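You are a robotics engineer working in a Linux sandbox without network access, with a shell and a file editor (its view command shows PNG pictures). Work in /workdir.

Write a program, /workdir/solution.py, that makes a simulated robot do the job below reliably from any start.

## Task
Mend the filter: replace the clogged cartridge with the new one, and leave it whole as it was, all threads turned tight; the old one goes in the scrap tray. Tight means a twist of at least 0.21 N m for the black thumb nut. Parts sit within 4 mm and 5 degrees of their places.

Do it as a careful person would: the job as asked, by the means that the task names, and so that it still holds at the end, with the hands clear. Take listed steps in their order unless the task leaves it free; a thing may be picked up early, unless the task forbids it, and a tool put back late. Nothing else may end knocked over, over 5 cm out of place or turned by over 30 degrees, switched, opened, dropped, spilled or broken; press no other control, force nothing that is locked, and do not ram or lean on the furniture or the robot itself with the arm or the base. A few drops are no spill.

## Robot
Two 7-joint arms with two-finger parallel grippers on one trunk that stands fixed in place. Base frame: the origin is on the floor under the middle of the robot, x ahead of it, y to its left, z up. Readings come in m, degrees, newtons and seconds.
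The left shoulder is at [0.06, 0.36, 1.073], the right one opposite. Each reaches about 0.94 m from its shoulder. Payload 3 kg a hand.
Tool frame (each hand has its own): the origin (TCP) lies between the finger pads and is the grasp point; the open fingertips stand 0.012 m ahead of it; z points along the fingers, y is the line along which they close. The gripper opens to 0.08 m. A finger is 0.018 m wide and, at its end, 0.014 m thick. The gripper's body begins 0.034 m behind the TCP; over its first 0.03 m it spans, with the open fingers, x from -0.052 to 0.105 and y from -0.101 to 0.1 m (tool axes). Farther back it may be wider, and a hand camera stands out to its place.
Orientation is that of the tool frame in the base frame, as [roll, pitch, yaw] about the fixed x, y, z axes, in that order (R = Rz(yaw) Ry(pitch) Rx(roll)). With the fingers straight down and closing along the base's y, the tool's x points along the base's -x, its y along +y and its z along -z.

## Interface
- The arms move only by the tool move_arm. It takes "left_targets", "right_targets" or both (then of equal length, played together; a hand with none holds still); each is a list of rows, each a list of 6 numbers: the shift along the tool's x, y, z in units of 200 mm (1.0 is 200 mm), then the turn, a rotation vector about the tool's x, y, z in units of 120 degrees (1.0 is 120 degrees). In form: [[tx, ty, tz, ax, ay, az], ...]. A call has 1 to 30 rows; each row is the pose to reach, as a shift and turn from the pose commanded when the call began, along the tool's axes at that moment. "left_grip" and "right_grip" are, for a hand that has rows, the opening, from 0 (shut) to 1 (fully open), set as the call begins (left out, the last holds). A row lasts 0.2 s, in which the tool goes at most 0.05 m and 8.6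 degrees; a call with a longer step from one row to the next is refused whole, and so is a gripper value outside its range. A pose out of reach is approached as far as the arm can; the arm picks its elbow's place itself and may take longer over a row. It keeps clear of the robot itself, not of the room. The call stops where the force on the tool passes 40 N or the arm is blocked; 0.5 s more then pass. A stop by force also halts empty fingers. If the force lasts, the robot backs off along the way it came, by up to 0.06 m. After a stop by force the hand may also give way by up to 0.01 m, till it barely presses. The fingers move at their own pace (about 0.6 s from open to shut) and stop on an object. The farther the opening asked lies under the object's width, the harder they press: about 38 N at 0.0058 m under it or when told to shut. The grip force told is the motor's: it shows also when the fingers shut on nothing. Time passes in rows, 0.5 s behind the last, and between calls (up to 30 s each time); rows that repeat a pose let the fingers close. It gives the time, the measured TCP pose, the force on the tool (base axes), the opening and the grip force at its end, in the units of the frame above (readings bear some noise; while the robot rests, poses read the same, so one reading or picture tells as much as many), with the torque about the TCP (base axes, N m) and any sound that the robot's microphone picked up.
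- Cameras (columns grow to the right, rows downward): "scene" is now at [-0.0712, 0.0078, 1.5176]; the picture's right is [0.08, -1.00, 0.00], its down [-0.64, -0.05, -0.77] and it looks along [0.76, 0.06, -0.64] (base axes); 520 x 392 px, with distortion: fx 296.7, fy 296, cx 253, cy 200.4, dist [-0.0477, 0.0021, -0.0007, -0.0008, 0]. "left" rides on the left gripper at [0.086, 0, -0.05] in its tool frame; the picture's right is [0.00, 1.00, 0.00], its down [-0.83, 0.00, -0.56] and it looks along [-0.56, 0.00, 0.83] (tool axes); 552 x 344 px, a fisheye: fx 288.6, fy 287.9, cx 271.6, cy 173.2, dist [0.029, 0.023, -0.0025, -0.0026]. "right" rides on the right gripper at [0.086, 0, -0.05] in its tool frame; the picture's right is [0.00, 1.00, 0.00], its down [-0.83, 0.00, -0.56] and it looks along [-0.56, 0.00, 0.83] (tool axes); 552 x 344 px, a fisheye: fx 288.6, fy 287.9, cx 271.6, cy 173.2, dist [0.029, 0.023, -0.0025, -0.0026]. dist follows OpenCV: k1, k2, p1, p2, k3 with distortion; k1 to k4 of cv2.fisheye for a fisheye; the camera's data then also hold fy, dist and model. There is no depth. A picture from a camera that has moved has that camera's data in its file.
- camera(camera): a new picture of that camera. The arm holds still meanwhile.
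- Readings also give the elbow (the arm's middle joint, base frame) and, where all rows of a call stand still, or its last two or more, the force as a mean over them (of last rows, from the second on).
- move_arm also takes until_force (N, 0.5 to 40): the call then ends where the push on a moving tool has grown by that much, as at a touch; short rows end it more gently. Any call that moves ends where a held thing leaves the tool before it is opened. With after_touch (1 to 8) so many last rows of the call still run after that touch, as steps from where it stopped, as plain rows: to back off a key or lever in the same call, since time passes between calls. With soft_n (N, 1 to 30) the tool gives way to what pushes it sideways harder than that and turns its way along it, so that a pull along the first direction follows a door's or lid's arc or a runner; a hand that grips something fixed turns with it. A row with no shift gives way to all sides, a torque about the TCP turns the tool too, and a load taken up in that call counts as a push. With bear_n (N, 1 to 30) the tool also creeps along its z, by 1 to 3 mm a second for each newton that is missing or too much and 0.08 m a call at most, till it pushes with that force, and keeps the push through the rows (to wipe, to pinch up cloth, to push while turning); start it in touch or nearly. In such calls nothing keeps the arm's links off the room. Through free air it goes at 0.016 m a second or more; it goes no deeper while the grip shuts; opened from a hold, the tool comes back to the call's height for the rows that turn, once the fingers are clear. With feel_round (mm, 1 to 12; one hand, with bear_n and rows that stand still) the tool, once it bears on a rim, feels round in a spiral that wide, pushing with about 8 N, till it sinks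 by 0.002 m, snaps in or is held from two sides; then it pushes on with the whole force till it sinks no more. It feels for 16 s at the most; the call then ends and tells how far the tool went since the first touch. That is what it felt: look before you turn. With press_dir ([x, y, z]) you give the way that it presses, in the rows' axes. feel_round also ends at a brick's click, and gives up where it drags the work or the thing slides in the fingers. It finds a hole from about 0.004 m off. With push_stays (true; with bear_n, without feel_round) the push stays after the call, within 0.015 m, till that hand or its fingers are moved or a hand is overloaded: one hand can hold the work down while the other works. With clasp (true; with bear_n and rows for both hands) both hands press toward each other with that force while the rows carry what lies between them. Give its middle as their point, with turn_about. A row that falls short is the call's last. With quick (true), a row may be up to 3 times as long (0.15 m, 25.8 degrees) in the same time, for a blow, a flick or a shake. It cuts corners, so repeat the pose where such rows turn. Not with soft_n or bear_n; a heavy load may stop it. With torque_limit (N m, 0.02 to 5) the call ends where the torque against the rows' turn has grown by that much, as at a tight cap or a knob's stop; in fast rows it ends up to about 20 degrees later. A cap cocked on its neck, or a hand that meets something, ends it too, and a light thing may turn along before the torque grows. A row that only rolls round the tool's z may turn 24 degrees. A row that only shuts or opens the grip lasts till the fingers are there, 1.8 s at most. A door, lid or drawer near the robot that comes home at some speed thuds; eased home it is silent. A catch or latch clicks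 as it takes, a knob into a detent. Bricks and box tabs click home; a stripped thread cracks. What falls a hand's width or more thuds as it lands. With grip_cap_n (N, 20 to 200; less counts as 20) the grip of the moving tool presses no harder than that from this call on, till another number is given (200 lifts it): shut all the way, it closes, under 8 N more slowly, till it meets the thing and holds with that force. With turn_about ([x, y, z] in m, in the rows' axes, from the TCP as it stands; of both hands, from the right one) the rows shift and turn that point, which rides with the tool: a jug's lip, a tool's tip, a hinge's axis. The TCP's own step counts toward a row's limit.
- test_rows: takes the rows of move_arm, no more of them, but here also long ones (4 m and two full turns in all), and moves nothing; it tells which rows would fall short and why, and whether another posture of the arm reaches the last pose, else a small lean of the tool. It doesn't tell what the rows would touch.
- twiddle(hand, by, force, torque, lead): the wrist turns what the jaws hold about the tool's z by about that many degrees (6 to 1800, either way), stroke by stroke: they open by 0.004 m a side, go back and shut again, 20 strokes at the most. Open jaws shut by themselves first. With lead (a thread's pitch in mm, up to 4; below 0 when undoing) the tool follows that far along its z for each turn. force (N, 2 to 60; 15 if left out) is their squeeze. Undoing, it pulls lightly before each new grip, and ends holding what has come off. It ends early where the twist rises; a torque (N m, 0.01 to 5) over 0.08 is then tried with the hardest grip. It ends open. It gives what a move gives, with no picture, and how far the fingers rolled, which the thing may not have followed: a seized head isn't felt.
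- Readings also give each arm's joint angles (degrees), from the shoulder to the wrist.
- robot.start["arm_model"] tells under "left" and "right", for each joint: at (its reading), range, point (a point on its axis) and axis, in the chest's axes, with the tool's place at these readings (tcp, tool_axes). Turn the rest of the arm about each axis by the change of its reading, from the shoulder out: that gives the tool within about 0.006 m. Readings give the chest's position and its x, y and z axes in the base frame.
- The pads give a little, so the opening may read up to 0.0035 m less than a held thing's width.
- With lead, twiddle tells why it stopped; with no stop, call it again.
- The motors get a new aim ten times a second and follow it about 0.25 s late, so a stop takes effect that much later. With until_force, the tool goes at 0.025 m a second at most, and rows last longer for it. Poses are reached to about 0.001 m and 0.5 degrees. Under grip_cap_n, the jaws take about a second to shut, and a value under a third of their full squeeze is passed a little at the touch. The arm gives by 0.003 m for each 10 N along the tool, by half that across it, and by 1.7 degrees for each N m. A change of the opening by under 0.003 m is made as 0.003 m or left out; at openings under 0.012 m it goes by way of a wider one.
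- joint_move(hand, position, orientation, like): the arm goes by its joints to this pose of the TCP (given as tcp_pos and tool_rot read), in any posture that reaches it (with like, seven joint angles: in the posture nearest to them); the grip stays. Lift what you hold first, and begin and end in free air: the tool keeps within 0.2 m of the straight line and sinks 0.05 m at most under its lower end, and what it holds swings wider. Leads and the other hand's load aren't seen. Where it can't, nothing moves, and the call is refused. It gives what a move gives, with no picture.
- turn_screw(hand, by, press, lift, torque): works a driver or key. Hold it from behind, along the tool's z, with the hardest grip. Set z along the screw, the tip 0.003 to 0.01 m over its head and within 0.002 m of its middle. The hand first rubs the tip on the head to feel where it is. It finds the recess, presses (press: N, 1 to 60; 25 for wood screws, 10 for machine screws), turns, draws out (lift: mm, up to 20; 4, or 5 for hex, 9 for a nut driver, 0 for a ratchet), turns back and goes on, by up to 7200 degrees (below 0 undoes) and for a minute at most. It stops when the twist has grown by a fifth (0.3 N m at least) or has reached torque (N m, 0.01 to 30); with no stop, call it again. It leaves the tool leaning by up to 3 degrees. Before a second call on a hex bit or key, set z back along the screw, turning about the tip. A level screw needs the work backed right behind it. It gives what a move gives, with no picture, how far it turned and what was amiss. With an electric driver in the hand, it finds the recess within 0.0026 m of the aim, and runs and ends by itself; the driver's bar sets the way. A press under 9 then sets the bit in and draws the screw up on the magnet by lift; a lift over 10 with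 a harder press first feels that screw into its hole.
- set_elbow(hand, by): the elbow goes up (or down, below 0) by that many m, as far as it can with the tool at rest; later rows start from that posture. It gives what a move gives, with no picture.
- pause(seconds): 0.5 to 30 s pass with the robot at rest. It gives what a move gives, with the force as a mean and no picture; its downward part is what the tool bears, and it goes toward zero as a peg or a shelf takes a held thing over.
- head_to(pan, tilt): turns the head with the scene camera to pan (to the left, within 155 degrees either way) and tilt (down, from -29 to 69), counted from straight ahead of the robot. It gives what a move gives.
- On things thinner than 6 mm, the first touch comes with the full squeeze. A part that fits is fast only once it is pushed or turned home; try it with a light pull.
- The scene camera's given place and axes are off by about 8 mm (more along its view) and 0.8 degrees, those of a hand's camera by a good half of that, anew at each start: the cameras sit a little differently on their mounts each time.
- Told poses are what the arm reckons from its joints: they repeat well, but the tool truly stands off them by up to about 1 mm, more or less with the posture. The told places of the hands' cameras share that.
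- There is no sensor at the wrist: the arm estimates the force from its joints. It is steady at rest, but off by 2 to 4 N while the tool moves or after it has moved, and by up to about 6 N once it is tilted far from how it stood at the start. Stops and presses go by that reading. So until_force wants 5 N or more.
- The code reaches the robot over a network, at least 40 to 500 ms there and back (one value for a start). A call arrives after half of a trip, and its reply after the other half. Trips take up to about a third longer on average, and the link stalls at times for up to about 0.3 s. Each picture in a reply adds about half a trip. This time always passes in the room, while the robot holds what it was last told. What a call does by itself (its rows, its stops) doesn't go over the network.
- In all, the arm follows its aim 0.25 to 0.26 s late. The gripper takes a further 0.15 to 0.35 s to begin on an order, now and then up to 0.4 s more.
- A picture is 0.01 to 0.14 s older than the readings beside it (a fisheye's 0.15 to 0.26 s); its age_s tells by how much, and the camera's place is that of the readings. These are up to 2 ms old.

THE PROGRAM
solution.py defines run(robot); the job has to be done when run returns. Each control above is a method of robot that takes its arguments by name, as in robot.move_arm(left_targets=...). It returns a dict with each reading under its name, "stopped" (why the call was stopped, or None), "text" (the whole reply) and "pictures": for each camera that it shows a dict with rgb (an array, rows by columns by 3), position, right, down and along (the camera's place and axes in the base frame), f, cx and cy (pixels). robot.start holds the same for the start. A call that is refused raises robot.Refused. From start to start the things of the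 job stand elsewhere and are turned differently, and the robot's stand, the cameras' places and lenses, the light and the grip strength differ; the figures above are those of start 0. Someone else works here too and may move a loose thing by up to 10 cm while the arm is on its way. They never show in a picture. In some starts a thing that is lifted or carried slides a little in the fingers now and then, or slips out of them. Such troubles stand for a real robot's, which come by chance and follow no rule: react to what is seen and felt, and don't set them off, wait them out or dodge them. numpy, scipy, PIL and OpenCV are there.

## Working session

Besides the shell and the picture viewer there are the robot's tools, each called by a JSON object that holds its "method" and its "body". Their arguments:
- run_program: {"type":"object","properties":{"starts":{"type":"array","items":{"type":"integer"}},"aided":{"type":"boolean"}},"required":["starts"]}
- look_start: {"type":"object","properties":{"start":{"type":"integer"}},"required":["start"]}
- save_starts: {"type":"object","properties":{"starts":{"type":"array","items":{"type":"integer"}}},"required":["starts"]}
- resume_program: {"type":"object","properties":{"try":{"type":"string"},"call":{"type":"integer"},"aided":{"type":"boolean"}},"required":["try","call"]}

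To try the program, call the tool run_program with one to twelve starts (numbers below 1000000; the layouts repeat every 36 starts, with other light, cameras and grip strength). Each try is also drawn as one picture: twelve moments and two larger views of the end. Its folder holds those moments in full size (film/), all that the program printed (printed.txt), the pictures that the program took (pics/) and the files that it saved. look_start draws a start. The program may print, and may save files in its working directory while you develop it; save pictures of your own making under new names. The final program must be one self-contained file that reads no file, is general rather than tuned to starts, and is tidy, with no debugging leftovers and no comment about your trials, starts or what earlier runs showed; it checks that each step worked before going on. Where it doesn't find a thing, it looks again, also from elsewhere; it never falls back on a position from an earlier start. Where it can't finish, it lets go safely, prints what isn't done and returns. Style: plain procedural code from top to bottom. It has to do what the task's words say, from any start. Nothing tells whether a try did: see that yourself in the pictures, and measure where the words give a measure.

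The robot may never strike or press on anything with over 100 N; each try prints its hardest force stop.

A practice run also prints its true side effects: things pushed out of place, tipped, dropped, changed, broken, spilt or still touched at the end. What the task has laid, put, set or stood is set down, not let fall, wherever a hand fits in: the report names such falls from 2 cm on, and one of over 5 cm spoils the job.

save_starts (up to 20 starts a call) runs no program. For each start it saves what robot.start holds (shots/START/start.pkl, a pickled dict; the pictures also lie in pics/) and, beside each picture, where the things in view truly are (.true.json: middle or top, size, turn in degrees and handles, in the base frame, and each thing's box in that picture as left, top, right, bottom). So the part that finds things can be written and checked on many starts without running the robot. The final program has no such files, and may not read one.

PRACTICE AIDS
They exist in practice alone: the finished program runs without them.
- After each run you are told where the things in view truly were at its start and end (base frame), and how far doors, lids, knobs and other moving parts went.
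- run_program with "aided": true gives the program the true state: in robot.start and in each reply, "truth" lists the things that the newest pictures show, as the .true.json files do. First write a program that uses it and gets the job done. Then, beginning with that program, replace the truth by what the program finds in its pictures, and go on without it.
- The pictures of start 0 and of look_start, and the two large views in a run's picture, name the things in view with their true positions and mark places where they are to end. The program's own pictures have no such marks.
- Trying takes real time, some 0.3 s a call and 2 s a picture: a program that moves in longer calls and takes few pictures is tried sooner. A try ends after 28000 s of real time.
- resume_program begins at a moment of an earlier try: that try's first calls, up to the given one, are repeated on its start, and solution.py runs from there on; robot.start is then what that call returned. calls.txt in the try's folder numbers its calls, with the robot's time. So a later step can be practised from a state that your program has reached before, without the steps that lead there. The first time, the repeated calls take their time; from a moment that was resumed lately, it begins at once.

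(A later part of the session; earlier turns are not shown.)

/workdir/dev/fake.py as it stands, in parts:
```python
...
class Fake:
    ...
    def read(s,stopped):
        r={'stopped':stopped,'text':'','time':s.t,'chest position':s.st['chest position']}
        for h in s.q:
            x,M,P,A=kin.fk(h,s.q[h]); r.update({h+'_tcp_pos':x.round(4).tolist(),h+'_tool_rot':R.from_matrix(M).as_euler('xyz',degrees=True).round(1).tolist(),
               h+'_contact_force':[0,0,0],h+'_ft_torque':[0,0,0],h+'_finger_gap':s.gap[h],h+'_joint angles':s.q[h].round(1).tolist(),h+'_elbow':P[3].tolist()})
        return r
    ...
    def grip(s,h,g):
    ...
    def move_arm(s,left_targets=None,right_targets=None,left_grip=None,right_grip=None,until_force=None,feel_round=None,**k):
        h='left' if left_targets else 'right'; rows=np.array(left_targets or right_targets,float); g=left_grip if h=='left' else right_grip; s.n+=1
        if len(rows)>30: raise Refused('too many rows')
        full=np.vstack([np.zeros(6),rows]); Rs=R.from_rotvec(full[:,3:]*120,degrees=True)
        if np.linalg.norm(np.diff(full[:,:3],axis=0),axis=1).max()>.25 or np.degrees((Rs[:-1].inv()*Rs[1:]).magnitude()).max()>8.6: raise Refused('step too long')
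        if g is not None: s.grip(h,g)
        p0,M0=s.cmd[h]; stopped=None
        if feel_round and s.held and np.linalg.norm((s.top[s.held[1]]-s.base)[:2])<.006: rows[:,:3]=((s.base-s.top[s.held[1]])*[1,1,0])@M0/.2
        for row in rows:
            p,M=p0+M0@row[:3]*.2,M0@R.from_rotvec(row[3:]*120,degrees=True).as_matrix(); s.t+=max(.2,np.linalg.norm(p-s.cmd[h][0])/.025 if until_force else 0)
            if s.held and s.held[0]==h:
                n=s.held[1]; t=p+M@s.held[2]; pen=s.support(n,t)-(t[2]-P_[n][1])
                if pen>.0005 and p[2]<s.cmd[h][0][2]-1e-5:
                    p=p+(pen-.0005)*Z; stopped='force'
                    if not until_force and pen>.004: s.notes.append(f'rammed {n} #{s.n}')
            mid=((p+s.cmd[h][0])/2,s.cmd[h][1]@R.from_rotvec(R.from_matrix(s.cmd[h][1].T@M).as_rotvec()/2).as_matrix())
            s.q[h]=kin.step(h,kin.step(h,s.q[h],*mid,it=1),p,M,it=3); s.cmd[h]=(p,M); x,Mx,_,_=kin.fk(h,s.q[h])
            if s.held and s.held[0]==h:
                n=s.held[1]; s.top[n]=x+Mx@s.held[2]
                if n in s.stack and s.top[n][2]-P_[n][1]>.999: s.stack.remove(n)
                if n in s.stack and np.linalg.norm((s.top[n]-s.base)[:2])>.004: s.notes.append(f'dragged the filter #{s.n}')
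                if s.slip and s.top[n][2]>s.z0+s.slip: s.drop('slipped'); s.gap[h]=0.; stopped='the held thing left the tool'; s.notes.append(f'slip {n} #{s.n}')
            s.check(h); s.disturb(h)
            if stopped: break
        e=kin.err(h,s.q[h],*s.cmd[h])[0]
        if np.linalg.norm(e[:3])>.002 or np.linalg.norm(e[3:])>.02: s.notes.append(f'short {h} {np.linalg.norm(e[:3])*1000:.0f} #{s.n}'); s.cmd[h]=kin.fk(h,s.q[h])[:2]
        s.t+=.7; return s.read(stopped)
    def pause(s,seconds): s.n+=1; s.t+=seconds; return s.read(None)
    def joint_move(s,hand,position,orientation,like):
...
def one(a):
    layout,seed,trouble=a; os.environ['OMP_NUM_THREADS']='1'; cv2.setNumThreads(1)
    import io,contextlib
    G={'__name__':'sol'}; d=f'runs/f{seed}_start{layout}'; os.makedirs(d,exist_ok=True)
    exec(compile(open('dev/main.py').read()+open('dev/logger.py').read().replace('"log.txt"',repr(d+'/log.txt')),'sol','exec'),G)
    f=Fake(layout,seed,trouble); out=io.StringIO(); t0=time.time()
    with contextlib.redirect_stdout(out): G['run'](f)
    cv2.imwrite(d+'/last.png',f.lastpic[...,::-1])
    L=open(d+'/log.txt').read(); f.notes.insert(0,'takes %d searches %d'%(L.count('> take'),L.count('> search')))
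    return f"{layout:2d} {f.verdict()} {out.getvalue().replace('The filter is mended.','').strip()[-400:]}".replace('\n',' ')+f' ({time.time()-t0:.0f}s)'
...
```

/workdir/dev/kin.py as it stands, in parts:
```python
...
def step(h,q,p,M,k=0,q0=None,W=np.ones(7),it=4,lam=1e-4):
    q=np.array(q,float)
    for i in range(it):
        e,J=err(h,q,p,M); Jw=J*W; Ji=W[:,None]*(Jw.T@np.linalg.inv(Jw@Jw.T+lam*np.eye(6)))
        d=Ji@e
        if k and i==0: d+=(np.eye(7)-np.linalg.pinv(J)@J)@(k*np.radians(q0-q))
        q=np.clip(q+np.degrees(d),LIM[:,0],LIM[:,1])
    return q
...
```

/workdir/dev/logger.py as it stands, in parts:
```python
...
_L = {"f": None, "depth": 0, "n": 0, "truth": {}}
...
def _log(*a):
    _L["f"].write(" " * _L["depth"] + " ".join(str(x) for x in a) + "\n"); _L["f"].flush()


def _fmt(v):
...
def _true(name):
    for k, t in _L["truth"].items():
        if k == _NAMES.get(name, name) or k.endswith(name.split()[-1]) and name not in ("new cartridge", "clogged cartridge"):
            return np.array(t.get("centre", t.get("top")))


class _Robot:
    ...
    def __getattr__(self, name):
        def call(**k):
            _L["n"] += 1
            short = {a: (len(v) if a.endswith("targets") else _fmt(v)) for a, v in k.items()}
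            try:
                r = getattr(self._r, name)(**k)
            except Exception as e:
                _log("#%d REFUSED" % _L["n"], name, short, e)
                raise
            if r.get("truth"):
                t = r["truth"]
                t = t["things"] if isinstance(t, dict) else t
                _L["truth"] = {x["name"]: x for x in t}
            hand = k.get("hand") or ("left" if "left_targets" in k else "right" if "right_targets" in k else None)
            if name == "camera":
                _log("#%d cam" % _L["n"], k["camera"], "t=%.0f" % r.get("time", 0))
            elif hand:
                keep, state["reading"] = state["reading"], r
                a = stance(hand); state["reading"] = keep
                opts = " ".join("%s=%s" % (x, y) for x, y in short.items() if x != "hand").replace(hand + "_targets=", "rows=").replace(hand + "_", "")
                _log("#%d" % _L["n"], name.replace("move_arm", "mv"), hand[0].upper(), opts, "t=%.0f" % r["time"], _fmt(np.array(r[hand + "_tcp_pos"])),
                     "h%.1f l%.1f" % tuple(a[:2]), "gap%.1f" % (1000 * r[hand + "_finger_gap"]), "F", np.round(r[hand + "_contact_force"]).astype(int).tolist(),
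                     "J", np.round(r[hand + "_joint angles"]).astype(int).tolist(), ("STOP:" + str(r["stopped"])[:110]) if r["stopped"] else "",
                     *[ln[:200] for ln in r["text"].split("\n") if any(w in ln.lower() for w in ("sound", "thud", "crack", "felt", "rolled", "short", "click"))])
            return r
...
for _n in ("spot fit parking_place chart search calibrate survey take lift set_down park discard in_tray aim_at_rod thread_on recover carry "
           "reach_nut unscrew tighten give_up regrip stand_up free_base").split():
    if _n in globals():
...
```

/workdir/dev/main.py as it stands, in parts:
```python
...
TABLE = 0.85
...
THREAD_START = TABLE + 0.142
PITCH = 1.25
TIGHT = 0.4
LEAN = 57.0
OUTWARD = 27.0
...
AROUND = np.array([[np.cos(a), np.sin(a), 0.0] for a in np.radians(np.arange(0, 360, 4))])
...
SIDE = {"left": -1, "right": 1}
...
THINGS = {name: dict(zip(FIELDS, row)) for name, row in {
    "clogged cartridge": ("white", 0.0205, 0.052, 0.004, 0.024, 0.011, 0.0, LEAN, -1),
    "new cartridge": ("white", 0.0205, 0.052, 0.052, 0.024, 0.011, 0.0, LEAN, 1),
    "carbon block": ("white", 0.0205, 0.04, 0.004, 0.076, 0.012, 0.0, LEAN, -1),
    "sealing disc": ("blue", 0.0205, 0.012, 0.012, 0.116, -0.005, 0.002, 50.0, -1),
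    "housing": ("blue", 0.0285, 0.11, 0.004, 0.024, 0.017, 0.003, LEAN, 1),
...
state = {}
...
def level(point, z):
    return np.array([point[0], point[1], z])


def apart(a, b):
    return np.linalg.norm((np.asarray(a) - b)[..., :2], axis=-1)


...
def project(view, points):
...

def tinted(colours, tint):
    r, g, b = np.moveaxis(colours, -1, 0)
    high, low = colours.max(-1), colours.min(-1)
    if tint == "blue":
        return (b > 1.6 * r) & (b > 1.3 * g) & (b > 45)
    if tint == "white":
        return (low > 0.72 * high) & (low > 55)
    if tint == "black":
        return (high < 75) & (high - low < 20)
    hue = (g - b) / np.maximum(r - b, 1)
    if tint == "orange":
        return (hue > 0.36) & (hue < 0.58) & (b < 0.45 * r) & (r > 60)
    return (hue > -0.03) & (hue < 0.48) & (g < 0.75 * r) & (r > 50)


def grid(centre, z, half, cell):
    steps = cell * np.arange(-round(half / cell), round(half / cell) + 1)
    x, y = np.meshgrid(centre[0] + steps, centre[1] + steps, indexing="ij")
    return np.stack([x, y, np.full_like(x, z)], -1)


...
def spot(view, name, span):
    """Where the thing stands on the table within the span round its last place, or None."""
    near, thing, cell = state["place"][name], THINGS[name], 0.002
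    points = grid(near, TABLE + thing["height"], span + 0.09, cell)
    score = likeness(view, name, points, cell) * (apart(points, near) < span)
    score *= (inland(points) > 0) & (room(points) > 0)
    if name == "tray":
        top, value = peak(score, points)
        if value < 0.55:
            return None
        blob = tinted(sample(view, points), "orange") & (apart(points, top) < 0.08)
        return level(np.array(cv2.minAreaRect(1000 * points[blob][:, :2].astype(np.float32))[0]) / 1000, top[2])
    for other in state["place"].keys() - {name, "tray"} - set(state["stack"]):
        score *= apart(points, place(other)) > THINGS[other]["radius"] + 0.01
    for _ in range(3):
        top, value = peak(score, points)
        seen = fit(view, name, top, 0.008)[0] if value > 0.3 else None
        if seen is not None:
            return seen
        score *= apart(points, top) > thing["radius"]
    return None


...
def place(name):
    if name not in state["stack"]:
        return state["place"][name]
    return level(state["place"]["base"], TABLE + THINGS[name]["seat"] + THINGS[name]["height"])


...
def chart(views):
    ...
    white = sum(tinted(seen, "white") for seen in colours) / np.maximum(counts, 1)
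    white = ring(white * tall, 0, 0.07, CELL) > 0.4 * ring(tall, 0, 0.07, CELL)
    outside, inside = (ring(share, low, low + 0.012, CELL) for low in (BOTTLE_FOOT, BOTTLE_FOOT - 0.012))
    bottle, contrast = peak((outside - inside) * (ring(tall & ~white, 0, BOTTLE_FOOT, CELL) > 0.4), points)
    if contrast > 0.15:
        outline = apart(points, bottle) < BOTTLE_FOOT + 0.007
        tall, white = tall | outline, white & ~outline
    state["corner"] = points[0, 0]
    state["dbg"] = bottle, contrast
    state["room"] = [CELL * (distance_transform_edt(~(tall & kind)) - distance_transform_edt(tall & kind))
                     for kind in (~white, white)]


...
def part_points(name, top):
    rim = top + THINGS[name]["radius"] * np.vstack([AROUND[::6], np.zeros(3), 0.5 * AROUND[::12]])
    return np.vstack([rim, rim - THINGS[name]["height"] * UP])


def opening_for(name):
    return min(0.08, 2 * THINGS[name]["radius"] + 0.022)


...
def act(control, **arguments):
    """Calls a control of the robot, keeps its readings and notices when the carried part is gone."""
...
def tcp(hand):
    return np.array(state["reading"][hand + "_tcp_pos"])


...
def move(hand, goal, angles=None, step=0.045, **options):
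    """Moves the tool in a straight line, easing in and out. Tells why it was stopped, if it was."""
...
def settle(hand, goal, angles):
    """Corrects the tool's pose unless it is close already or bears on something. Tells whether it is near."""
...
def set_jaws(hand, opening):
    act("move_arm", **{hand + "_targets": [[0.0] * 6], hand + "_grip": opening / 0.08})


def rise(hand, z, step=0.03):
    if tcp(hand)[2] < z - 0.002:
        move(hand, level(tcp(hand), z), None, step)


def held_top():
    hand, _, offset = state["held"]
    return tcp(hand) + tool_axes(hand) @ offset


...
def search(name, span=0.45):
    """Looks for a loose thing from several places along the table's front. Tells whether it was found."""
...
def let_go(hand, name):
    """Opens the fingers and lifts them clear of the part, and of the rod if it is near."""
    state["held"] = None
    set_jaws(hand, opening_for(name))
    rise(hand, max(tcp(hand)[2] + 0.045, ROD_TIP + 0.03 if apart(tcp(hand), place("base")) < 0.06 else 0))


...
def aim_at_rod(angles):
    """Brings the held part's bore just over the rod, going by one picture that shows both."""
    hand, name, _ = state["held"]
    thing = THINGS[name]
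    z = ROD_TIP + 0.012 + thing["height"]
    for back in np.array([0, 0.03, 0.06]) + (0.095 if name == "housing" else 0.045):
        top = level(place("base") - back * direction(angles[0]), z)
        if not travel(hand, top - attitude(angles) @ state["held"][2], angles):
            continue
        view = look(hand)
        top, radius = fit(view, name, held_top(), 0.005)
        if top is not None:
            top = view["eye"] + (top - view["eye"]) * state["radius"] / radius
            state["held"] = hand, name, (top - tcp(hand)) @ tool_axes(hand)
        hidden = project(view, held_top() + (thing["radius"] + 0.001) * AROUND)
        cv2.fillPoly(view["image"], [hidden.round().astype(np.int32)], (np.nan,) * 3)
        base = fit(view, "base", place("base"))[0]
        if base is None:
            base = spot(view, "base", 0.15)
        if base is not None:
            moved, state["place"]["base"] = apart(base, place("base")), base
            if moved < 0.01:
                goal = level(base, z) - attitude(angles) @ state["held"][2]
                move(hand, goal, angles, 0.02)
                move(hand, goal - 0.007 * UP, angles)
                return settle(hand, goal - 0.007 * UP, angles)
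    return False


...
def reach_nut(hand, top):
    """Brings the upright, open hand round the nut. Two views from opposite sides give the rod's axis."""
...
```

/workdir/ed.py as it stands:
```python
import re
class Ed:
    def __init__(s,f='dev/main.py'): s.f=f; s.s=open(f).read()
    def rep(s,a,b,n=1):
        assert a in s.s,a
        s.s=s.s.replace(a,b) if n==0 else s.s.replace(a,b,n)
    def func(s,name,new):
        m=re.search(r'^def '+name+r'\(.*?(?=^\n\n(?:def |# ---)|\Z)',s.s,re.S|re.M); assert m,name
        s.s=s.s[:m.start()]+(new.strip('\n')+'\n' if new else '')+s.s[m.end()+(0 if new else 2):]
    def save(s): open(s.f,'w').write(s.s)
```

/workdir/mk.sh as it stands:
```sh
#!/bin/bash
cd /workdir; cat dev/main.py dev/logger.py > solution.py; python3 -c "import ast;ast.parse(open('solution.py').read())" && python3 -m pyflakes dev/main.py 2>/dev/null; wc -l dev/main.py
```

```bash
cd /workdir && python3 - <<'EOF'
from ed import Ed
e=Ed()
e.rep('    state["dbg"] = bottle, contrast\n','')
e.rep('TIGHT = 0.4\n','SNUG = 0.2\nTIGHT = 0.6\n')
e.func('tighten','''
def withstands(hand):
    """Turns the nut on with the hardest grip. It is tight once the twist is high or its corners part the pads."""
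    point, angles = level(place("base"), tcp(hand)[2]), np.array([35.0 - 90 * SIDE[hand], 0, 0])
    move(hand, point, angles)
    settle(hand, point, angles)
    set_jaws(hand, 0)
    gaps, twists = [state["reading"][hand + "_finger_gap"]], [0]
    for _ in range(14):
        act("move_arm", **{hand + "_targets": [[0, 0, 0, 0, 0, 5 / 120]] * 4})
        gaps.append(state["reading"][hand + "_finger_gap"])
        twists.append(state["reading"][hand + "_ft_torque"][2])
        if gaps[-1] > min(gaps) + 0.00035 or min(twists[-2:]) > TIGHT:
            return abs(gaps[-1] - 2 * THINGS["thumb nut"]["radius"]) < 0.003
    return False


def tighten(hand):
    """Screws the nut down and then tight. Tells whether that worked and took the turns that the thread has."""
    name = "thumb nut"
    lowest = place(name)[2] - 0.004
    reach_nut(hand, THREAD_START + THINGS[name]["height"])
    turns, tight = 0, False
    for _ in range(8):
        rise(hand, lowest)
        stopped = act("twiddle", hand=hand, by=720, force=20, torque=SNUG, lead=PITCH)
        turns += state["reading"]["fingers rolled"] / 360
        if stopped:
            tight = withstands(hand)
            set_jaws(hand, opening_for(name))
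        if tight:
            break
    let_go(hand, name)
    return tight and THREAD_START - turns * PITCH / 1000 < TABLE + THINGS[name]["seat"] + 0.002
''')
e.rep('''def tinted(colours, tint):''','''def blanked(view, points):
    """The picture without what lies within the outline of the points."""
    outline = cv2.convexHull(np.clip(project(view, points), -2000, 2000).round().astype(np.int32))
    return dict(view, image=cv2.fillConvexPoly(view["image"].copy(), outline, (np.nan,) * 3))


def tinted(colours, tint):''')
e.rep('''        hidden = project(view, held_top() + (thing["radius"] + 0.001) * AROUND)
        cv2.fillPoly(view["image"], [hidden.round().astype(np.int32)], (np.nan,) * 3)
''','''        view = blanked(view, held_top() + (thing["radius"] + 0.001) * AROUND)
''')
e.rep('''    points = grid(near, TABLE + thing["height"], span + 0.09, cell)
''','''    points = grid(near, TABLE + thing["height"], span + 0.09, cell)
    if name not in ("base", "tray"):
        for other in state["stack"]:
            view = blanked(view, part_points(other, place(other)))
''')
e.rep('''        if seen is not None:
            return seen
        score *=''','''        if seen is not None and score[apart(points, seen) < 0.003].any():
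            return seen
        score *=''')
e.save()
l=Ed('dev/logger.py')
l.rep('''                _L["truth"] = {x["name"]: x for x in t}
''','''                _L["truth"] = {x["name"]: x for x in t}
                for x in t:
                    p = np.array(x.get("centre", x.get("top"))); old = _L.setdefault("last", {}).get(x["name"])
                    held = state.get("held") and _true(state["held"][1]) is not None and np.allclose(_true(state["held"][1]), p)
                    if old is not None and not held and (np.linalg.norm(p - old) > 0.004 or x.get("tilt", 0) > 4):
                        _log("TRUTH", x["name"], _fmt(old), "->", _fmt(p), "tilt", x.get("tilt"))
                    _L["last"][x["name"]] = None if held else p
''')
l.rep('''"gap%.1f" % (1000 * r[hand + "_finger_gap"]), "F",''','''"gap%.1f" % (1000 * r[hand + "_finger_gap"]), "Tz%.2f" % r[hand + "_ft_torque"][2] if a[1] < 5 else "", "F",''')
l.rep('"reach_nut unscrew tighten','"reach_nut unscrew withstands tighten')
l.save()
f=Ed('dev/fake.py')
f.rep("""        if g is not None: s.grip(h,g)
""","""        if g is not None: s.grip(h,g)
        if len(rows)==4 and not rows[:,:5].any() and rows[0,5]>0 and s.tight: s.gap[h]+=.0002
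""")
f.rep("""        return s.read(stopped)
    def verdict""","""        return dict(s.read(stopped),**{'fingers rolled':-dz/abs(lead)*360000})
    def verdict""")
f.save()
EOF
./mk.sh; awk 'length>120' dev/main.py; OMP_NUM_THREADS=1 python3 dev/fake.py 0 0 0 5
```

```text
1001 dev/main.py
 0 ok  t=908 n=270 base=6#155 | takes 9 searches 0  (35s)
 5 ok  t=903 n=270  | takes 9 searches 0  (34s)
```

{"method": "run_program", "body": {"starts": [72,85,90,93,84,87,101,74,79,95,103,106], "aided": true}}

```text
start 72: the program ran to its end; ended at 911 s after 299 calls; force stops 0; side effects: none; picture: runs/014_start72/film.png
truly, at the start (base frame, m): new cartridge middle [0.807, -0.16, 0.876], turned -47.0 degrees; black carbon block middle [0.754, -0.024, 0.946], turned -45.0 degrees; blue sealing disc middle [0.754, -0.024, 0.972], turned -45.0 degrees; clear filter housing middle [0.754, -0.024, 0.929], turned -45.0 degrees; black thumb nut middle [0.754, -0.024, 0.993], turned -45.0 degrees; clogged cartridge middle [0.754, -0.024, 0.9], turned -45.0 degrees; filter scrap top [0.627, 0.153, 0.854], turned -45.0 degrees; scrap tray middle [0.627, 0.153, 0.863], turned -45.0 degrees
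truly, at the end (base frame, m): new cartridge middle [0.754, -0.025, 0.9], turned -32.0 degrees; black carbon block middle [0.753, -0.025, 0.946], turned -41.0 degrees; blue sealing disc middle [0.754, -0.025, 0.972], turned -46.0 degrees; clear filter housing middle [0.752, -0.026, 0.929], turned -48.0 degrees; black thumb nut middle [0.753, -0.026, 0.993], turned -145.0 degrees; clogged cartridge middle [0.625, 0.153, 0.88], turned -72.0 degrees; filter scrap top [0.627, 0.152, 0.854], turned -45.0 degrees; scrap tray middle [0.627, 0.152, 0.863], turned -45.0 degrees
truly, parts that move: top beach drawer slides from 0 (shut) to 290 (open) mm: 0 at the start, 0 to 0 on the way, 0 at the end; second beach drawer slides from 0 (shut) to 290 (open) mm: 0 at the start, 0 to 0 on the way, 0 at the end; water bottle pump slides from 0 (shut) to 22 (open) mm: -0 at the start, -0 to -0 on the way, -0 at the end; top table linen drawer slides from 0 (shut) to 290 (open) mm: 0 at the start, 0 to 0 on the way, 0 at the end
The filter is mended.

start 85: the program ran to its end; ended at 882 s after 311 calls; force stops 0; side effects: none; picture: runs/014_start85/film.png
truly, at the start (base frame, m): new cartridge middle [0.795, -0.185, 0.876], turned -42.0 degrees; black carbon block middle [0.716, 0.1, 0.946], turned -90.0 degrees; blue sealing disc middle [0.716, 0.1, 0.972], turned -90.0 degrees; clear filter housing middle [0.716, 0.1, 0.929], turned -90.0 degrees; black thumb nut middle [0.716, 0.1, 0.993], turned -90.0 degrees; clogged cartridge middle [0.716, 0.1, 0.9], turned -90.0 degrees; filter scrap top [0.751, 0.315, 0.854], turned -90.0 degrees; water bottle with pump middle [0.798, -0.37, 1.09], turned -90.0 degrees; scrap tray middle [0.751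, 0.315, 0.863], turned -90.0 degrees; water filter base middle [0.716, 0.1, 0.925], turned -90.0 degrees
truly, at the end (base frame, m): new cartridge middle [0.715, 0.1, 0.9], turned -2.0 degrees; black carbon block middle [0.716, 0.1, 0.946], turned -90.0 degrees; blue sealing disc middle [0.716, 0.1, 0.972], turned -90.0 degrees; clear filter housing middle [0.716, 0.1, 0.929], turned -90.0 degrees; black thumb nut middle [0.716, 0.1, 0.993], turned -26.0 degrees; clogged cartridge middle [0.749, 0.315, 0.88], turned -78.0 degrees; filter scrap top [0.751, 0.315, 0.854], turned -90.0 degrees; water bottle with pump middle [0.798, -0.37, 1.09], turned -90.0 degrees; scrap tray middle [0.751, 0.315, 0.863], turned -90.0 degrees; water bottle pump middle [0.836, -0.37, 1.365], slid to -0.0 (shut 0.0, open 0.022)
truly, parts that move: top beach drawer slides from 0 (shut) to 290 (open) mm: 0 at the start, 0 to 0 on the way, 0 at the end; second beach drawer slides from 0 (shut) to 290 (open) mm: 0 at the start, 0 to 0 on the way, 0 at the end; top table linen drawer slides from 0 (shut) to 290 (open) mm: 0 at the start, 0 to 0 on the way, 0 at the end; second table linen drawer slides from 0 (shut) to 290 (open) mm: 0 at the start, 0 to 0 on the way, 0 at the end; water bottle pump slides from 0 (shut) to 22 (open) mm: -0 at the start, -0 to -0 on the way, -0 at the end
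The filter is mended.

start 90: the program ran to its end; ended at 1066 s after 428 calls; force stops 0; side effects: none; picture: runs/014_start90/film.png
truly, at the start (base frame, m): new cartridge middle [0.87, -0.316, 0.876], turned 158.0 degrees; black carbon block middle [0.716, -0.05, 0.946], turned -90.0 degrees; blue sealing disc middle [0.716, -0.05, 0.972], turned -90.0 degrees; clear filter housing middle [0.716, -0.05, 0.929], turned -90.0 degrees; black thumb nut middle [0.716, -0.05, 0.993], turned -90.0 degrees; clogged cartridge middle [0.716, -0.05, 0.9], turned -90.0 degrees; filter scrap top [0.751, 0.165, 0.854], turned -90.0 degrees; scrap tray middle [0.751, 0.165, 0.863], turned -90.0 degrees; water filter base middle [0.716, -0.05, 0.925], turned -90.0 degrees; water bottle with pump middle [0.798, -0.52, 1.09], turned -90.0 degrees
truly, at the end (base frame, m): new cartridge middle [0.717, -0.051, 0.9], turned -52.0 degrees; black carbon block middle [0.717, -0.051, 0.946], turned -90.0 degrees; blue sealing disc middle [0.717, -0.05, 0.972], turned -73.0 degrees; clear filter housing middle [0.717, -0.05, 0.929], turned -49.0 degrees; black thumb nut middle [0.716, -0.05, 0.993], turned -149.0 degrees; clogged cartridge middle [0.75, 0.164, 0.88], turned -80.0 degrees; filter scrap top [0.751, 0.165, 0.854], turned -90.0 degrees; water bottle with pump middle [0.798, -0.52, 1.09], turned -90.0 degrees; scrap tray middle [0.751, 0.165, 0.863], turned -90.0 degrees; water bottle pump middle [0.836, -0.52, 1.365], slid to -0.0 (shut 0.0, open 0.022)
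truly, parts that move: top beach drawer slides from 0 (shut) to 290 (open) mm: 0 at the start, 0 to 0 on the way, 0 at the end; top table linen drawer slides from 0 (shut) to 290 (open) mm: 0 at the start, 0 to 0 on the way, 0 at the end; second beach drawer slides from 0 (shut) to 290 (open) mm: 0 at the start, 0 to 0 on the way, 0 at the end; second table linen drawer slides from 0 (shut) to 290 (open) mm: 0 at the start, 0 to 0 on the way, 0 at the end; water bottle pump slides from 0 (shut) to 22 (open) mm: -0 at the start, -0 to -0 on the way, -0 at the end
The housing slipped out of the fingers.
The filter is mended.

start 93: the program ran to its end; ended at 860 s after 297 calls; force stops 1, the hardest at 40 N; side effects: none; picture: runs/014_start93/film.png
truly, at the start (base frame, m): new cartridge middle [0.679, -0.188, 0.876], turned -44.0 degrees; black carbon block middle [0.716, -0.05, 0.946], turned -90.0 degrees; blue sealing disc middle [0.716, -0.05, 0.972], turned -90.0 degrees; clear filter housing middle [0.716, -0.05, 0.929], turned -90.0 degrees; black thumb nut middle [0.716, -0.05, 0.993], turned -90.0 degrees; clogged cartridge middle [0.716, -0.05, 0.9], turned -90.0 degrees; filter scrap top [0.751, 0.165, 0.854], turned -90.0 degrees; water filter base middle [0.716, -0.05, 0.925], turned -90.0 degrees; scrap tray middle [0.751, 0.165, 0.863], turned -90.0 degrees
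truly, at the end (base frame, m): new cartridge middle [0.716, -0.05, 0.9], turned -53.0 degrees; black carbon block middle [0.715, -0.051, 0.946], turned -83.0 degrees; blue sealing disc middle [0.715, -0.051, 0.972], turned -73.0 degrees; clear filter housing middle [0.716, -0.05, 0.929], turned -89.0 degrees; black thumb nut middle [0.716, -0.05, 0.993], turned 117.0 degrees; clogged cartridge middle [0.75, 0.165, 0.88], turned -64.0 degrees; filter scrap top [0.751, 0.165, 0.854], turned -90.0 degrees; water bottle with pump middle [0.798, -0.52, 1.09], turned -90.0 degrees; scrap tray middle [0.751, 0.165, 0.863], turned -90.0 degrees; water bottle pump middle [0.836, -0.52, 1.365], slid to -0.0 (shut 0.0, open 0.022)
truly, parts that move: water bottle pump slides from 0 (shut) to 22 (open) mm: -0 at the start, -0 to -0 on the way, -0 at the end; top beach drawer slides from 0 (shut) to 290 (open) mm: 0 at the start, 0 to 0 on the way, 0 at the end; second beach drawer slides from 0 (shut) to 290 (open) mm: 0 at the start, 0 to 0 on the way, 0 at the end; top table linen drawer slides from 0 (shut) to 290 (open) mm: 0 at the start, 0 to 0 on the way, 0 at the end
The filter is mended.

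start 84: the program ran to its end; ended at 955 s after 330 calls; force stops 0; side effects: none; picture: runs/014_start84/film.png
truly, at the start (base frame, m): new cartridge middle [0.717, -0.172, 0.876], turned -94.0 degrees; black carbon block middle [0.716, -0.05, 0.946], turned -90.0 degrees; clear filter housing middle [0.716, -0.05, 0.929], turned -90.0 degrees; black thumb nut middle [0.716, -0.05, 0.993], turned -90.0 degrees; clogged cartridge middle [0.716, -0.05, 0.9], turned -90.0 degrees; filter scrap top [0.751, 0.165, 0.854], turned -90.0 degrees; scrap tray middle [0.751, 0.165, 0.863], turned -90.0 degrees; water filter base middle [0.716, -0.05, 0.925], turned -90.0 degrees
truly, at the end (base frame, m): new cartridge middle [0.717, -0.05, 0.9], turned -53.0 degrees; black carbon block middle [0.716, -0.05, 0.946], turned -90.0 degrees; blue sealing disc middle [0.716, -0.05, 0.972], turned -84.0 degrees; clear filter housing middle [0.716, -0.049, 0.929], turned -79.0 degrees; black thumb nut middle [0.716, -0.05, 0.993], turned -142.0 degrees; clogged cartridge middle [0.749, 0.165, 0.88], turned -74.0 degrees; filter scrap top [0.751, 0.165, 0.854], turned -90.0 degrees; water bottle with pump middle [0.798, -0.52, 1.09], turned -90.0 degrees; scrap tray middle [0.751, 0.165, 0.863], turned -90.0 degrees; water bottle pump middle [0.836, -0.52, 1.365], slid to -0.0 (shut 0.0, open 0.022)
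truly, parts that move: top beach drawer slides from 0 (shut) to 290 (open) mm: 0 at the start, 0 to 0 on the way, 0 at the end; top table linen drawer slides from 0 (shut) to 290 (open) mm: 0 at the start, 0 to 0 on the way, 0 at the end; second beach drawer slides from 0 (shut) to 290 (open) mm: 0 at the start, 0 to 0 on the way, 0 at the end; second table linen drawer slides from 0 (shut) to 290 (open) mm: 0 at the start, 0 to 0 on the way, 0 at the end; water bottle pump slides from 0 (shut) to 22 (open) mm: -0 at the start, -0 to -0 on the way, -0 at the end
The filter is mended.

start 87: the program ran to its end; ended at 881 s after 303 calls; force stops 0; side effects: none; picture: runs/014_start87/film.png
truly, at the start (base frame, m): new cartridge middle [0.83, -0.215, 0.876], turned 68.0 degrees; black carbon block middle [0.766, 0.05, 0.946], turned -90.0 degrees; blue sealing disc middle [0.766, 0.05, 0.972], turned -90.0 degrees; clear filter housing middle [0.766, 0.05, 0.929], turned -90.0 degrees; black thumb nut middle [0.766, 0.05, 0.993], turned -90.0 degrees; clogged cartridge middle [0.766, 0.05, 0.9], turned -90.0 degrees; filter scrap top [0.801, 0.265, 0.854], turned -90.0 degrees
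truly, at the end (base frame, m): new cartridge middle [0.766, 0.051, 0.9], turned 82.0 degrees; black carbon block middle [0.766, 0.049, 0.946], turned -97.0 degrees; clear filter housing middle [0.766, 0.051, 0.929], turned -104.0 degrees; black thumb nut middle [0.766, 0.05, 0.993], turned -20.0 degrees; clogged cartridge middle [0.8, 0.266, 0.88], turned -103.0 degrees; filter scrap top [0.801, 0.265, 0.854], turned -90.0 degrees; water bottle with pump middle [0.848, -0.42, 1.09], turned -90.0 degrees; scrap tray middle [0.801, 0.265, 0.863], turned -90.0 degrees; water bottle pump middle [0.886, -0.42, 1.365], slid to -0.0 (shut 0.0, open 0.022)
truly, parts that move: top beach drawer slides from 0 (shut) to 290 (open) mm: 0 at the start, 0 to 0 on the way, 0 at the end; second beach drawer slides from 0 (shut) to 290 (open) mm: 0 at the start, 0 to 0 on the way, 0 at the end; top table linen drawer slides from 0 (shut) to 290 (open) mm: 0 at the start, 0 to 0 on the way, 0 at the end; second table linen drawer slides from 0 (shut) to 290 (open) mm: 0 at the start, 0 to 0 on the way, 0 at the end; water bottle pump slides from 0 (shut) to 22 (open) mm: -0 at the start, -0 to -0 on the way, -0 at the end
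The filter is mended.

start 101: the program ran to its end; ended at 922 s after 291 calls; force stops 0; side effects: none; picture: runs/014_start101/film.png
truly, at the start (base frame, m): new cartridge middle [0.743, -0.077, 0.876], turned 25.0 degrees; black carbon block middle [0.766, 0.05, 0.946], turned -90.0 degrees; blue sealing disc middle [0.766, 0.05, 0.972], turned -90.0 degrees; clear filter housing middle [0.766, 0.05, 0.929], turned -90.0 degrees; black thumb nut middle [0.766, 0.05, 0.993], turned -90.0 degrees; clogged cartridge middle [0.766, 0.05, 0.9], turned -90.0 degrees; filter scrap top [0.801, 0.265, 0.854], turned -90.0 degrees; scrap tray middle [0.801, 0.265, 0.863], turned -90.0 degrees
truly, at the end (base frame, m): new cartridge middle [0.767, 0.05, 0.9], turned 21.0 degrees; black carbon block middle [0.767, 0.05, 0.946], turned -90.0 degrees; clear filter housing middle [0.766, 0.051, 0.929], turned -91.0 degrees; black thumb nut middle [0.766, 0.05, 0.993], turned -47.0 degrees; clogged cartridge middle [0.799, 0.28, 0.88], turned -60.0 degrees; filter scrap top [0.801, 0.265, 0.854], turned -90.0 degrees; water bottle with pump middle [0.848, -0.42, 1.09], turned -90.0 degrees; scrap tray middle [0.801, 0.265, 0.863], turned -90.0 degrees; water bottle pump middle [0.886, -0.42, 1.365], slid to -0.0 (shut 0.0, open 0.022)
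truly, parts that move: top beach drawer slides from 0 (shut) to 290 (open) mm: 0 at the start, 0 to 0 on the way, 0 at the end; second beach drawer slides from 0 (shut) to 290 (open) mm: 0 at the start, 0 to 0 on the way, 0 at the end; top table linen drawer slides from 0 (shut) to 290 (open) mm: 0 at the start, 0 to 0 on the way, 0 at the end; water bottle pump slides from 0 (shut) to 22 (open) mm: -0 at the start, -0 to -0 on the way, -0 at the end
The filter is mended.

start 74: the program ran to its end; ended at 890 s after 299 calls; force stops 1, the hardest at 40 N; side effects: none; picture: runs/014_start74/film.png
truly, at the start (base frame, m): new cartridge middle [0.665, -0.222, 0.876], turned -12.0 degrees; black carbon block middle [0.766, -0.05, 0.946], turned -90.0 degrees; blue sealing disc middle [0.766, -0.05, 0.972], turned -90.0 degrees; clear filter housing middle [0.766, -0.05, 0.929], turned -90.0 degrees; black thumb nut middle [0.766, -0.05, 0.993], turned -90.0 degrees; clogged cartridge middle [0.766, -0.05, 0.9], turned -90.0 degrees; filter scrap top [0.801, 0.165, 0.854], turned -90.0 degrees; scrap tray middle [0.801, 0.165, 0.863], turned -90.0 degrees; water filter base middle [0.766, -0.05, 0.925], turned -90.0 degrees; water bottle with pump middle [0.848, -0.52, 1.09], turned -90.0 degrees
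truly, at the end (base frame, m): new cartridge middle [0.766, -0.049, 0.9], turned 9.0 degrees; black carbon block middle [0.766, -0.05, 0.946], turned -91.0 degrees; blue sealing disc middle [0.766, -0.05, 0.972], turned -91.0 degrees; clear filter housing middle [0.766, -0.05, 0.929], turned -90.0 degrees; black thumb nut middle [0.766, -0.05, 0.993], turned -132.0 degrees; clogged cartridge middle [0.799, 0.165, 0.88], turned -99.0 degrees; filter scrap top [0.801, 0.165, 0.854], turned -90.0 degrees; water bottle with pump middle [0.848, -0.52, 1.09], turned -90.0 degrees
truly, parts that move: top beach drawer slides from 0 (shut) to 290 (open) mm: 0 at the start, 0 to 0 on the way, 0 at the end; top table linen drawer slides from 0 (shut) to 290 (open) mm: 0 at the start, 0 to 0 on the way, 0 at the end; second table linen drawer slides from 0 (shut) to 290 (open) mm: 0 at the start, 0 to 0 on the way, 0 at the end; second beach drawer slides from 0 (shut) to 290 (open) mm: 0 at the start, 0 to 0 on the way, 0 at the end
The filter is mended.

start 79: the program ran to its end; ended at 871 s after 302 calls; force stops 0; side effects: none; picture: runs/014_start79/film.png
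truly, at the start (base frame, m): new cartridge middle [0.658, -0.199, 0.876], turned -129.0 degrees; black carbon block middle [0.716, -0.05, 0.946], turned -90.0 degrees; blue sealing disc middle [0.716, -0.05, 0.972], turned -90.0 degrees; clear filter housing middle [0.716, -0.05, 0.929], turned -90.0 degrees; black thumb nut middle [0.716, -0.05, 0.993], turned -90.0 degrees; clogged cartridge middle [0.716, -0.05, 0.9], turned -90.0 degrees; filter scrap top [0.751, 0.165, 0.854], turned -90.0 degrees; scrap tray middle [0.751, 0.165, 0.863], turned -90.0 degrees; water bottle with pump middle [0.798, -0.52, 1.09], turned -90.0 degrees
truly, at the end (base frame, m): new cartridge middle [0.716, -0.049, 0.9], turned -130.0 degrees; black carbon block middle [0.716, -0.051, 0.946], turned -90.0 degrees; blue sealing disc middle [0.716, -0.05, 0.972], turned -90.0 degrees; clear filter housing middle [0.716, -0.05, 0.929], turned -87.0 degrees; black thumb nut middle [0.716, -0.05, 0.993], turned -147.0 degrees; clogged cartridge middle [0.75, 0.164, 0.88], turned -67.0 degrees; filter scrap top [0.751, 0.165, 0.854], turned -90.0 degrees; water bottle with pump middle [0.798, -0.52, 1.09], turned -90.0 degrees; scrap tray middle [0.751, 0.165, 0.863], turned -90.0 degrees; water bottle pump middle [0.836, -0.52, 1.365], slid to -0.0 (shut 0.0, open 0.022)
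truly, parts that move: top beach drawer slides from 0 (shut) to 290 (open) mm: 0 at the start, 0 to 0 on the way, 0 at the end; second beach drawer slides from 0 (shut) to 290 (open) mm: 0 at the start, 0 to 0 on the way, 0 at the end; top table linen drawer slides from 0 (shut) to 290 (open) mm: 0 at the start, 0 to 0 on the way, 0 at the end; water bottle pump slides from 0 (shut) to 22 (open) mm: -0 at the start, -0 to -0 on the way, -0 at the end
The filter is mended.

start 95: the program ran to its end; ended at 969 s after 304 calls; force stops 0; side effects: none; picture: runs/014_start95/film.png
truly, at the start (base frame, m): new cartridge middle [0.699, -0.238, 0.876], turned 58.0 degrees; black carbon block middle [0.716, -0.05, 0.946], turned -90.0 degrees; clear filter housing middle [0.716, -0.05, 0.929], turned -90.0 degrees; black thumb nut middle [0.716, -0.05, 0.993], turned -90.0 degrees; clogged cartridge middle [0.716, -0.05, 0.9], turned -90.0 degrees; filter scrap top [0.751, 0.165, 0.854], turned -90.0 degrees
truly, at the end (base frame, m): new cartridge middle [0.717, -0.051, 0.9], turned 67.0 degrees; black carbon block middle [0.717, -0.05, 0.946], turned -92.0 degrees; blue sealing disc middle [0.717, -0.05, 0.972], turned -90.0 degrees; clear filter housing middle [0.716, -0.049, 0.929], turned -89.0 degrees; black thumb nut middle [0.716, -0.05, 0.993], turned -142.0 degrees; clogged cartridge middle [0.749, 0.167, 0.88], turned -81.0 degrees; filter scrap top [0.751, 0.165, 0.854], turned -90.0 degrees; water bottle with pump middle [0.798, -0.52, 1.09], turned -90.0 degrees; scrap tray middle [0.751, 0.165, 0.863], turned -90.0 degrees; water bottle pump middle [0.836, -0.52, 1.365], slid to -0.0 (shut 0.0, open 0.022)
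truly, parts that move: top beach drawer slides from 0 (shut) to 290 (open) mm: 0 at the start, 0 to 0 on the way, 0 at the end; top table linen drawer slides from 0 (shut) to 290 (open) mm: 0 at the start, 0 to 0 on the way, 0 at the end; second beach drawer slides from 0 (shut) to 290 (open) mm: 0 at the start, 0 to 0 on the way, 0 at the end; water bottle pump slides from 0 (shut) to 22 (open) mm: -0 at the start, -0 to -0 on the way, -0 at the end
The filter is mended.

start 103: the program ran to its end; ended at 874 s after 306 calls; force stops 0; side effects: none; picture: runs/014_start103/film.png
truly, at the start (base frame, m): new cartridge middle [0.821, -0.136, 0.876], turned -23.0 degrees; black carbon block middle [0.766, 0.05, 0.946], turned -90.0 degrees; blue sealing disc middle [0.766, 0.05, 0.972], turned -90.0 degrees; clear filter housing middle [0.766, 0.05, 0.929], turned -90.0 degrees; black thumb nut middle [0.766, 0.05, 0.993], turned -90.0 degrees; clogged cartridge middle [0.766, 0.05, 0.9], turned -90.0 degrees; filter scrap top [0.801, 0.265, 0.854], turned -90.0 degrees; water bottle with pump middle [0.848, -0.42, 1.09], turned -90.0 degrees; scrap tray middle [0.801, 0.265, 0.863], turned -90.0 degrees; water filter base middle [0.766, 0.05, 0.925], turned -90.0 degrees
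truly, at the end (base frame, m): new cartridge middle [0.768, 0.053, 0.9], turned -6.0 degrees; black carbon block middle [0.768, 0.054, 0.946], turned -96.0 degrees; clear filter housing middle [0.768, 0.053, 0.929], turned -92.0 degrees; black thumb nut middle [0.769, 0.053, 0.993], turned -40.0 degrees; clogged cartridge middle [0.8, 0.279, 0.88], turned -97.0 degrees; filter scrap top [0.801, 0.265, 0.854], turned -90.0 degrees; water bottle with pump middle [0.848, -0.42, 1.09], turned -90.0 degrees; scrap tray middle [0.801, 0.265, 0.863], turned -90.0 degrees; water bottle pump middle [0.886, -0.42, 1.365], slid to -0.0 (shut 0.0, open 0.022)
truly, parts that move: top beach drawer slides from 0 (shut) to 290 (open) mm: 0 at the start, 0 to 0 on the way, 0 at the end; second beach drawer slides from 0 (shut) to 290 (open) mm: 0 at the start, 0 to 0 on the way, 0 at the end; top table linen drawer slides from 0 (shut) to 290 (open) mm: 0 at the start, 0 to 0 on the way, 0 at the end; water bottle pump slides from 0 (shut) to 22 (open) mm: -0 at the start, -0 to -0 on the way, -0 at the end
The filter is mended.

start 106: the program ran to its end; ended at 951 s after 291 calls; force stops 0; side effects: none; picture: runs/014_start106/film.png
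truly, at the start (base frame, m): new cartridge middle [0.638, -0.241, 0.876], turned -146.0 degrees; black carbon block middle [0.716, -0.05, 0.946], turned -90.0 degrees; blue sealing disc middle [0.716, -0.05, 0.972], turned -90.0 degrees; clear filter housing middle [0.716, -0.05, 0.929], turned -90.0 degrees; black thumb nut middle [0.716, -0.05, 0.993], turned -90.0 degrees; clogged cartridge middle [0.716, -0.05, 0.9], turned -90.0 degrees; filter scrap top [0.751, 0.165, 0.854], turned -90.0 degrees; scrap tray middle [0.751, 0.165, 0.863], turned -90.0 degrees; water filter base middle [0.716, -0.05, 0.925], turned -90.0 degrees
truly, at the end (base frame, m): new cartridge middle [0.717, -0.05, 0.9], turned -133.0 degrees; black carbon block middle [0.717, -0.05, 0.946], turned -90.0 degrees; blue sealing disc middle [0.716, -0.05, 0.972], turned -88.0 degrees; clear filter housing middle [0.717, -0.05, 0.929], turned -91.0 degrees; black thumb nut middle [0.716, -0.05, 0.993], turned -174.0 degrees; clogged cartridge middle [0.75, 0.165, 0.88], turned -79.0 degrees; filter scrap top [0.751, 0.165, 0.854], turned -90.0 degrees; water bottle with pump middle [0.798, -0.52, 1.09], turned -90.0 degrees; scrap tray middle [0.751, 0.165, 0.863], turned -90.0 degrees; water bottle pump middle [0.836, -0.52, 1.365], slid to -0.0 (shut 0.0, open 0.022)
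truly, parts that move: top beach drawer slides from 0 (shut) to 290 (open) mm: 0 at the start, 0 to 0 on the way, 0 at the end; top table linen drawer slides from 0 (shut) to 290 (open) mm: 0 at the start, 0 to 0 on the way, 0 at the end; second beach drawer slides from 0 (shut) to 290 (open) mm: 0 at the start, 0 to 0 on the way, 0 at the end; water bottle pump slides from 0 (shut) to 22 (open) mm: -0 at the start, -0 to -0 on the way, -0 at the end
The filter is mended.
```

```bash
cd /workdir && cat > anom.py <<'EOF'
import sys,re,glob
for pat in sys.argv[1:]:
  for d in sorted(glob.glob('runs/'+pat+'*')):
    out=[];n=0;step='';w=[]
    for l in open(d+'/log.txt'):
        m=re.match(r' *#(\d+)',l)
        if m: n=int(m[1])
        s=l.strip()
        if re.match(r'> (carry|unscrew|tighten|survey)',s): step=re.sub(r'clogged cartridge','old',s[2:]).replace('carry ','').replace('new cartridge','new').replace('carbon ','').replace('sealing ','').replace('thumb ','').replace('thread_on','on')
        a=None
        if 'REFUSED' in s: a='REFUSED '+s[-80:]
        elif 'STOP:' in s and not re.search('changed by as much|come off|twist at the wrist',s): a='STOP '+s.split('STOP:')[1][:70]
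        elif 'feel_round' in s: a='feel'
        elif s.startswith('> search'): a=s[2:]
        elif re.match(r'< (take|set_down|thread_on|discard|aim_at_rod|withstands|tighten|in_tray) False',s): a=s[2:]
        elif s.startswith('! ') and 'Slipped' in s and not s.startswith('! thread'): a=s[2:]
        elif s.startswith('TRUTH'):
            p=re.findall(r'\[(\S+) (\S+) (\S+)\]',s); dd=[round(1000*(float(b)-float(a))) for a,b in zip(*p)]
            if 'nut' not in s or abs(dd[0])+abs(dd[1])>3: a='TRUTH %s %s %s'%(s.split(' [')[0].split()[-1],dd,s.split('tilt')[1].strip())
        elif re.search('thud|crack|click',s): a='SOUND '+s[-50:]
        elif s.startswith('> take') and 'wanted' : pass
        if a: out.append(f'#{n}[{step}] {a}')
        if 'Tz' in s and 'rows=4 t=' in s and step.startswith('tighten') and 'gap3' in s: w.append(re.search(r'gap(\S+) Tz(\S+)',s).groups())
        if 'twiddle' in s and step.startswith('tighten'): w.append((re.search(r'rolled: (\S+)',s)[1].replace('.0',''),))
    print(d[5:],' '.join('/'.join(x) for x in w).replace('/0.','/.').replace('720 ','7 '))
    for o in out[:22]: print('    ',o)
EOF
python3 anom.py 014
```

```text
014_start101 7 7 7 2 31.2/-0.01 30.8/-0.03 30.4/-0.10 30.4/.07 30.4/-0.01 30.4/.16 30.4/.30 30.4/.35 30.8/.18
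014_start103 7 7 7 11 30.9/-0.09 30.9/.07 30.9/.12 30.9/.27 30.9/.21 30.9/-0.03 30.9/.12 30.9/-0.04 30.3/.04 30.3/.17 30.3/.10 30.3/.01 30.6/.20 30.9/.21
014_start106 7 7 7 12 30.7/.22 30.7/.20 30.7/.34 31.0/.21 31.0/.28 31.2/.21
014_start72 7 7 7 2 31.2/.15 31.2/.02 31.2/.14 31.2/.26 31.0/.19 30.8/.14 30.6/.48 30.6/.17 30.6/.23 30.8/.47 31.2/.16
     #235[housing on] feel
014_start74 7 7 7 1 31.1/.21 30.8/-0.08 30.5/.30 30.5/.22 30.5/.25 30.5/.30 30.5/.53 30.8/.40 31.3/.19
     #62[housing park] STOP stopped in row 5 (right hand): the force on the tool passed its limit 
014_start79 7 7 7 12 31.0/.00 31.0/.19 31.0/.17 31.0/.14 31.0/.17 31.0/.04 30.6/.14 30.2/.16 30.2/.19 30.6/.50
     #259[nut on] STOP stopped in row 3 (right hand): it sank and bears again, or is held fro
     #262[nut on] feel
014_start84 7 7 7 11 31.1/.21 31.1/.30 31.2/.37 31.2/.35 31.1/.12 30.6/.01 30.5/.18 30.5/.23 30.5/.30 31.0/.43
014_start85 7 7 7 11 31.0/.14 31.2/.16 31.2/.46 31.2/.24 31.2/.30 30.8/.18 30.6/.15 30.6/.25 30.6/.32 30.6/.41 31.0/.41
     #270[nut on] feel
014_start87 7 7 7 2 30.8/.19 30.8/.08 31.0/.29 31.2/.28
     #218[housing on] TRUTH housing [-5, -78, 0] 0
     #221[housing on] search housing
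     #224[housing on] take False
014_start90 7 7 7 12 30.6/.25 30.6/.19 30.6/.33 30.6/.42 30.8/.33 31.3/.19
     #77[housing park] STOP stopped in row 8 (right hand): the held thing left the tool; the comma
     #77[housing park] lift Slipped()
     #143[old discard] take False
     #154[old discard] take False
     #195[new on] take False
     #212[new on] take False
     #230[new on] take False
     #247[new on] TRUTH cartridge [3, 0, 2] 7
014_start93 7 7 7 12 30.4/.26 30.4/.36 30.4/.27 30.6/.27 30.6/.35 30.8/.38
     #97[disc park] STOP stopped in row 1 (left hand): the force on the tool passed its limit a
014_start95 7 7 7 1 31.2/.13 31.2/.34 31.2/.23 31.0/.18 30.4/.06 30.4/.21 30.4/.34 30.4/.24 30.4/.59 30.9/.50
     #259[nut on] feel
     #262[nut on] feel
```

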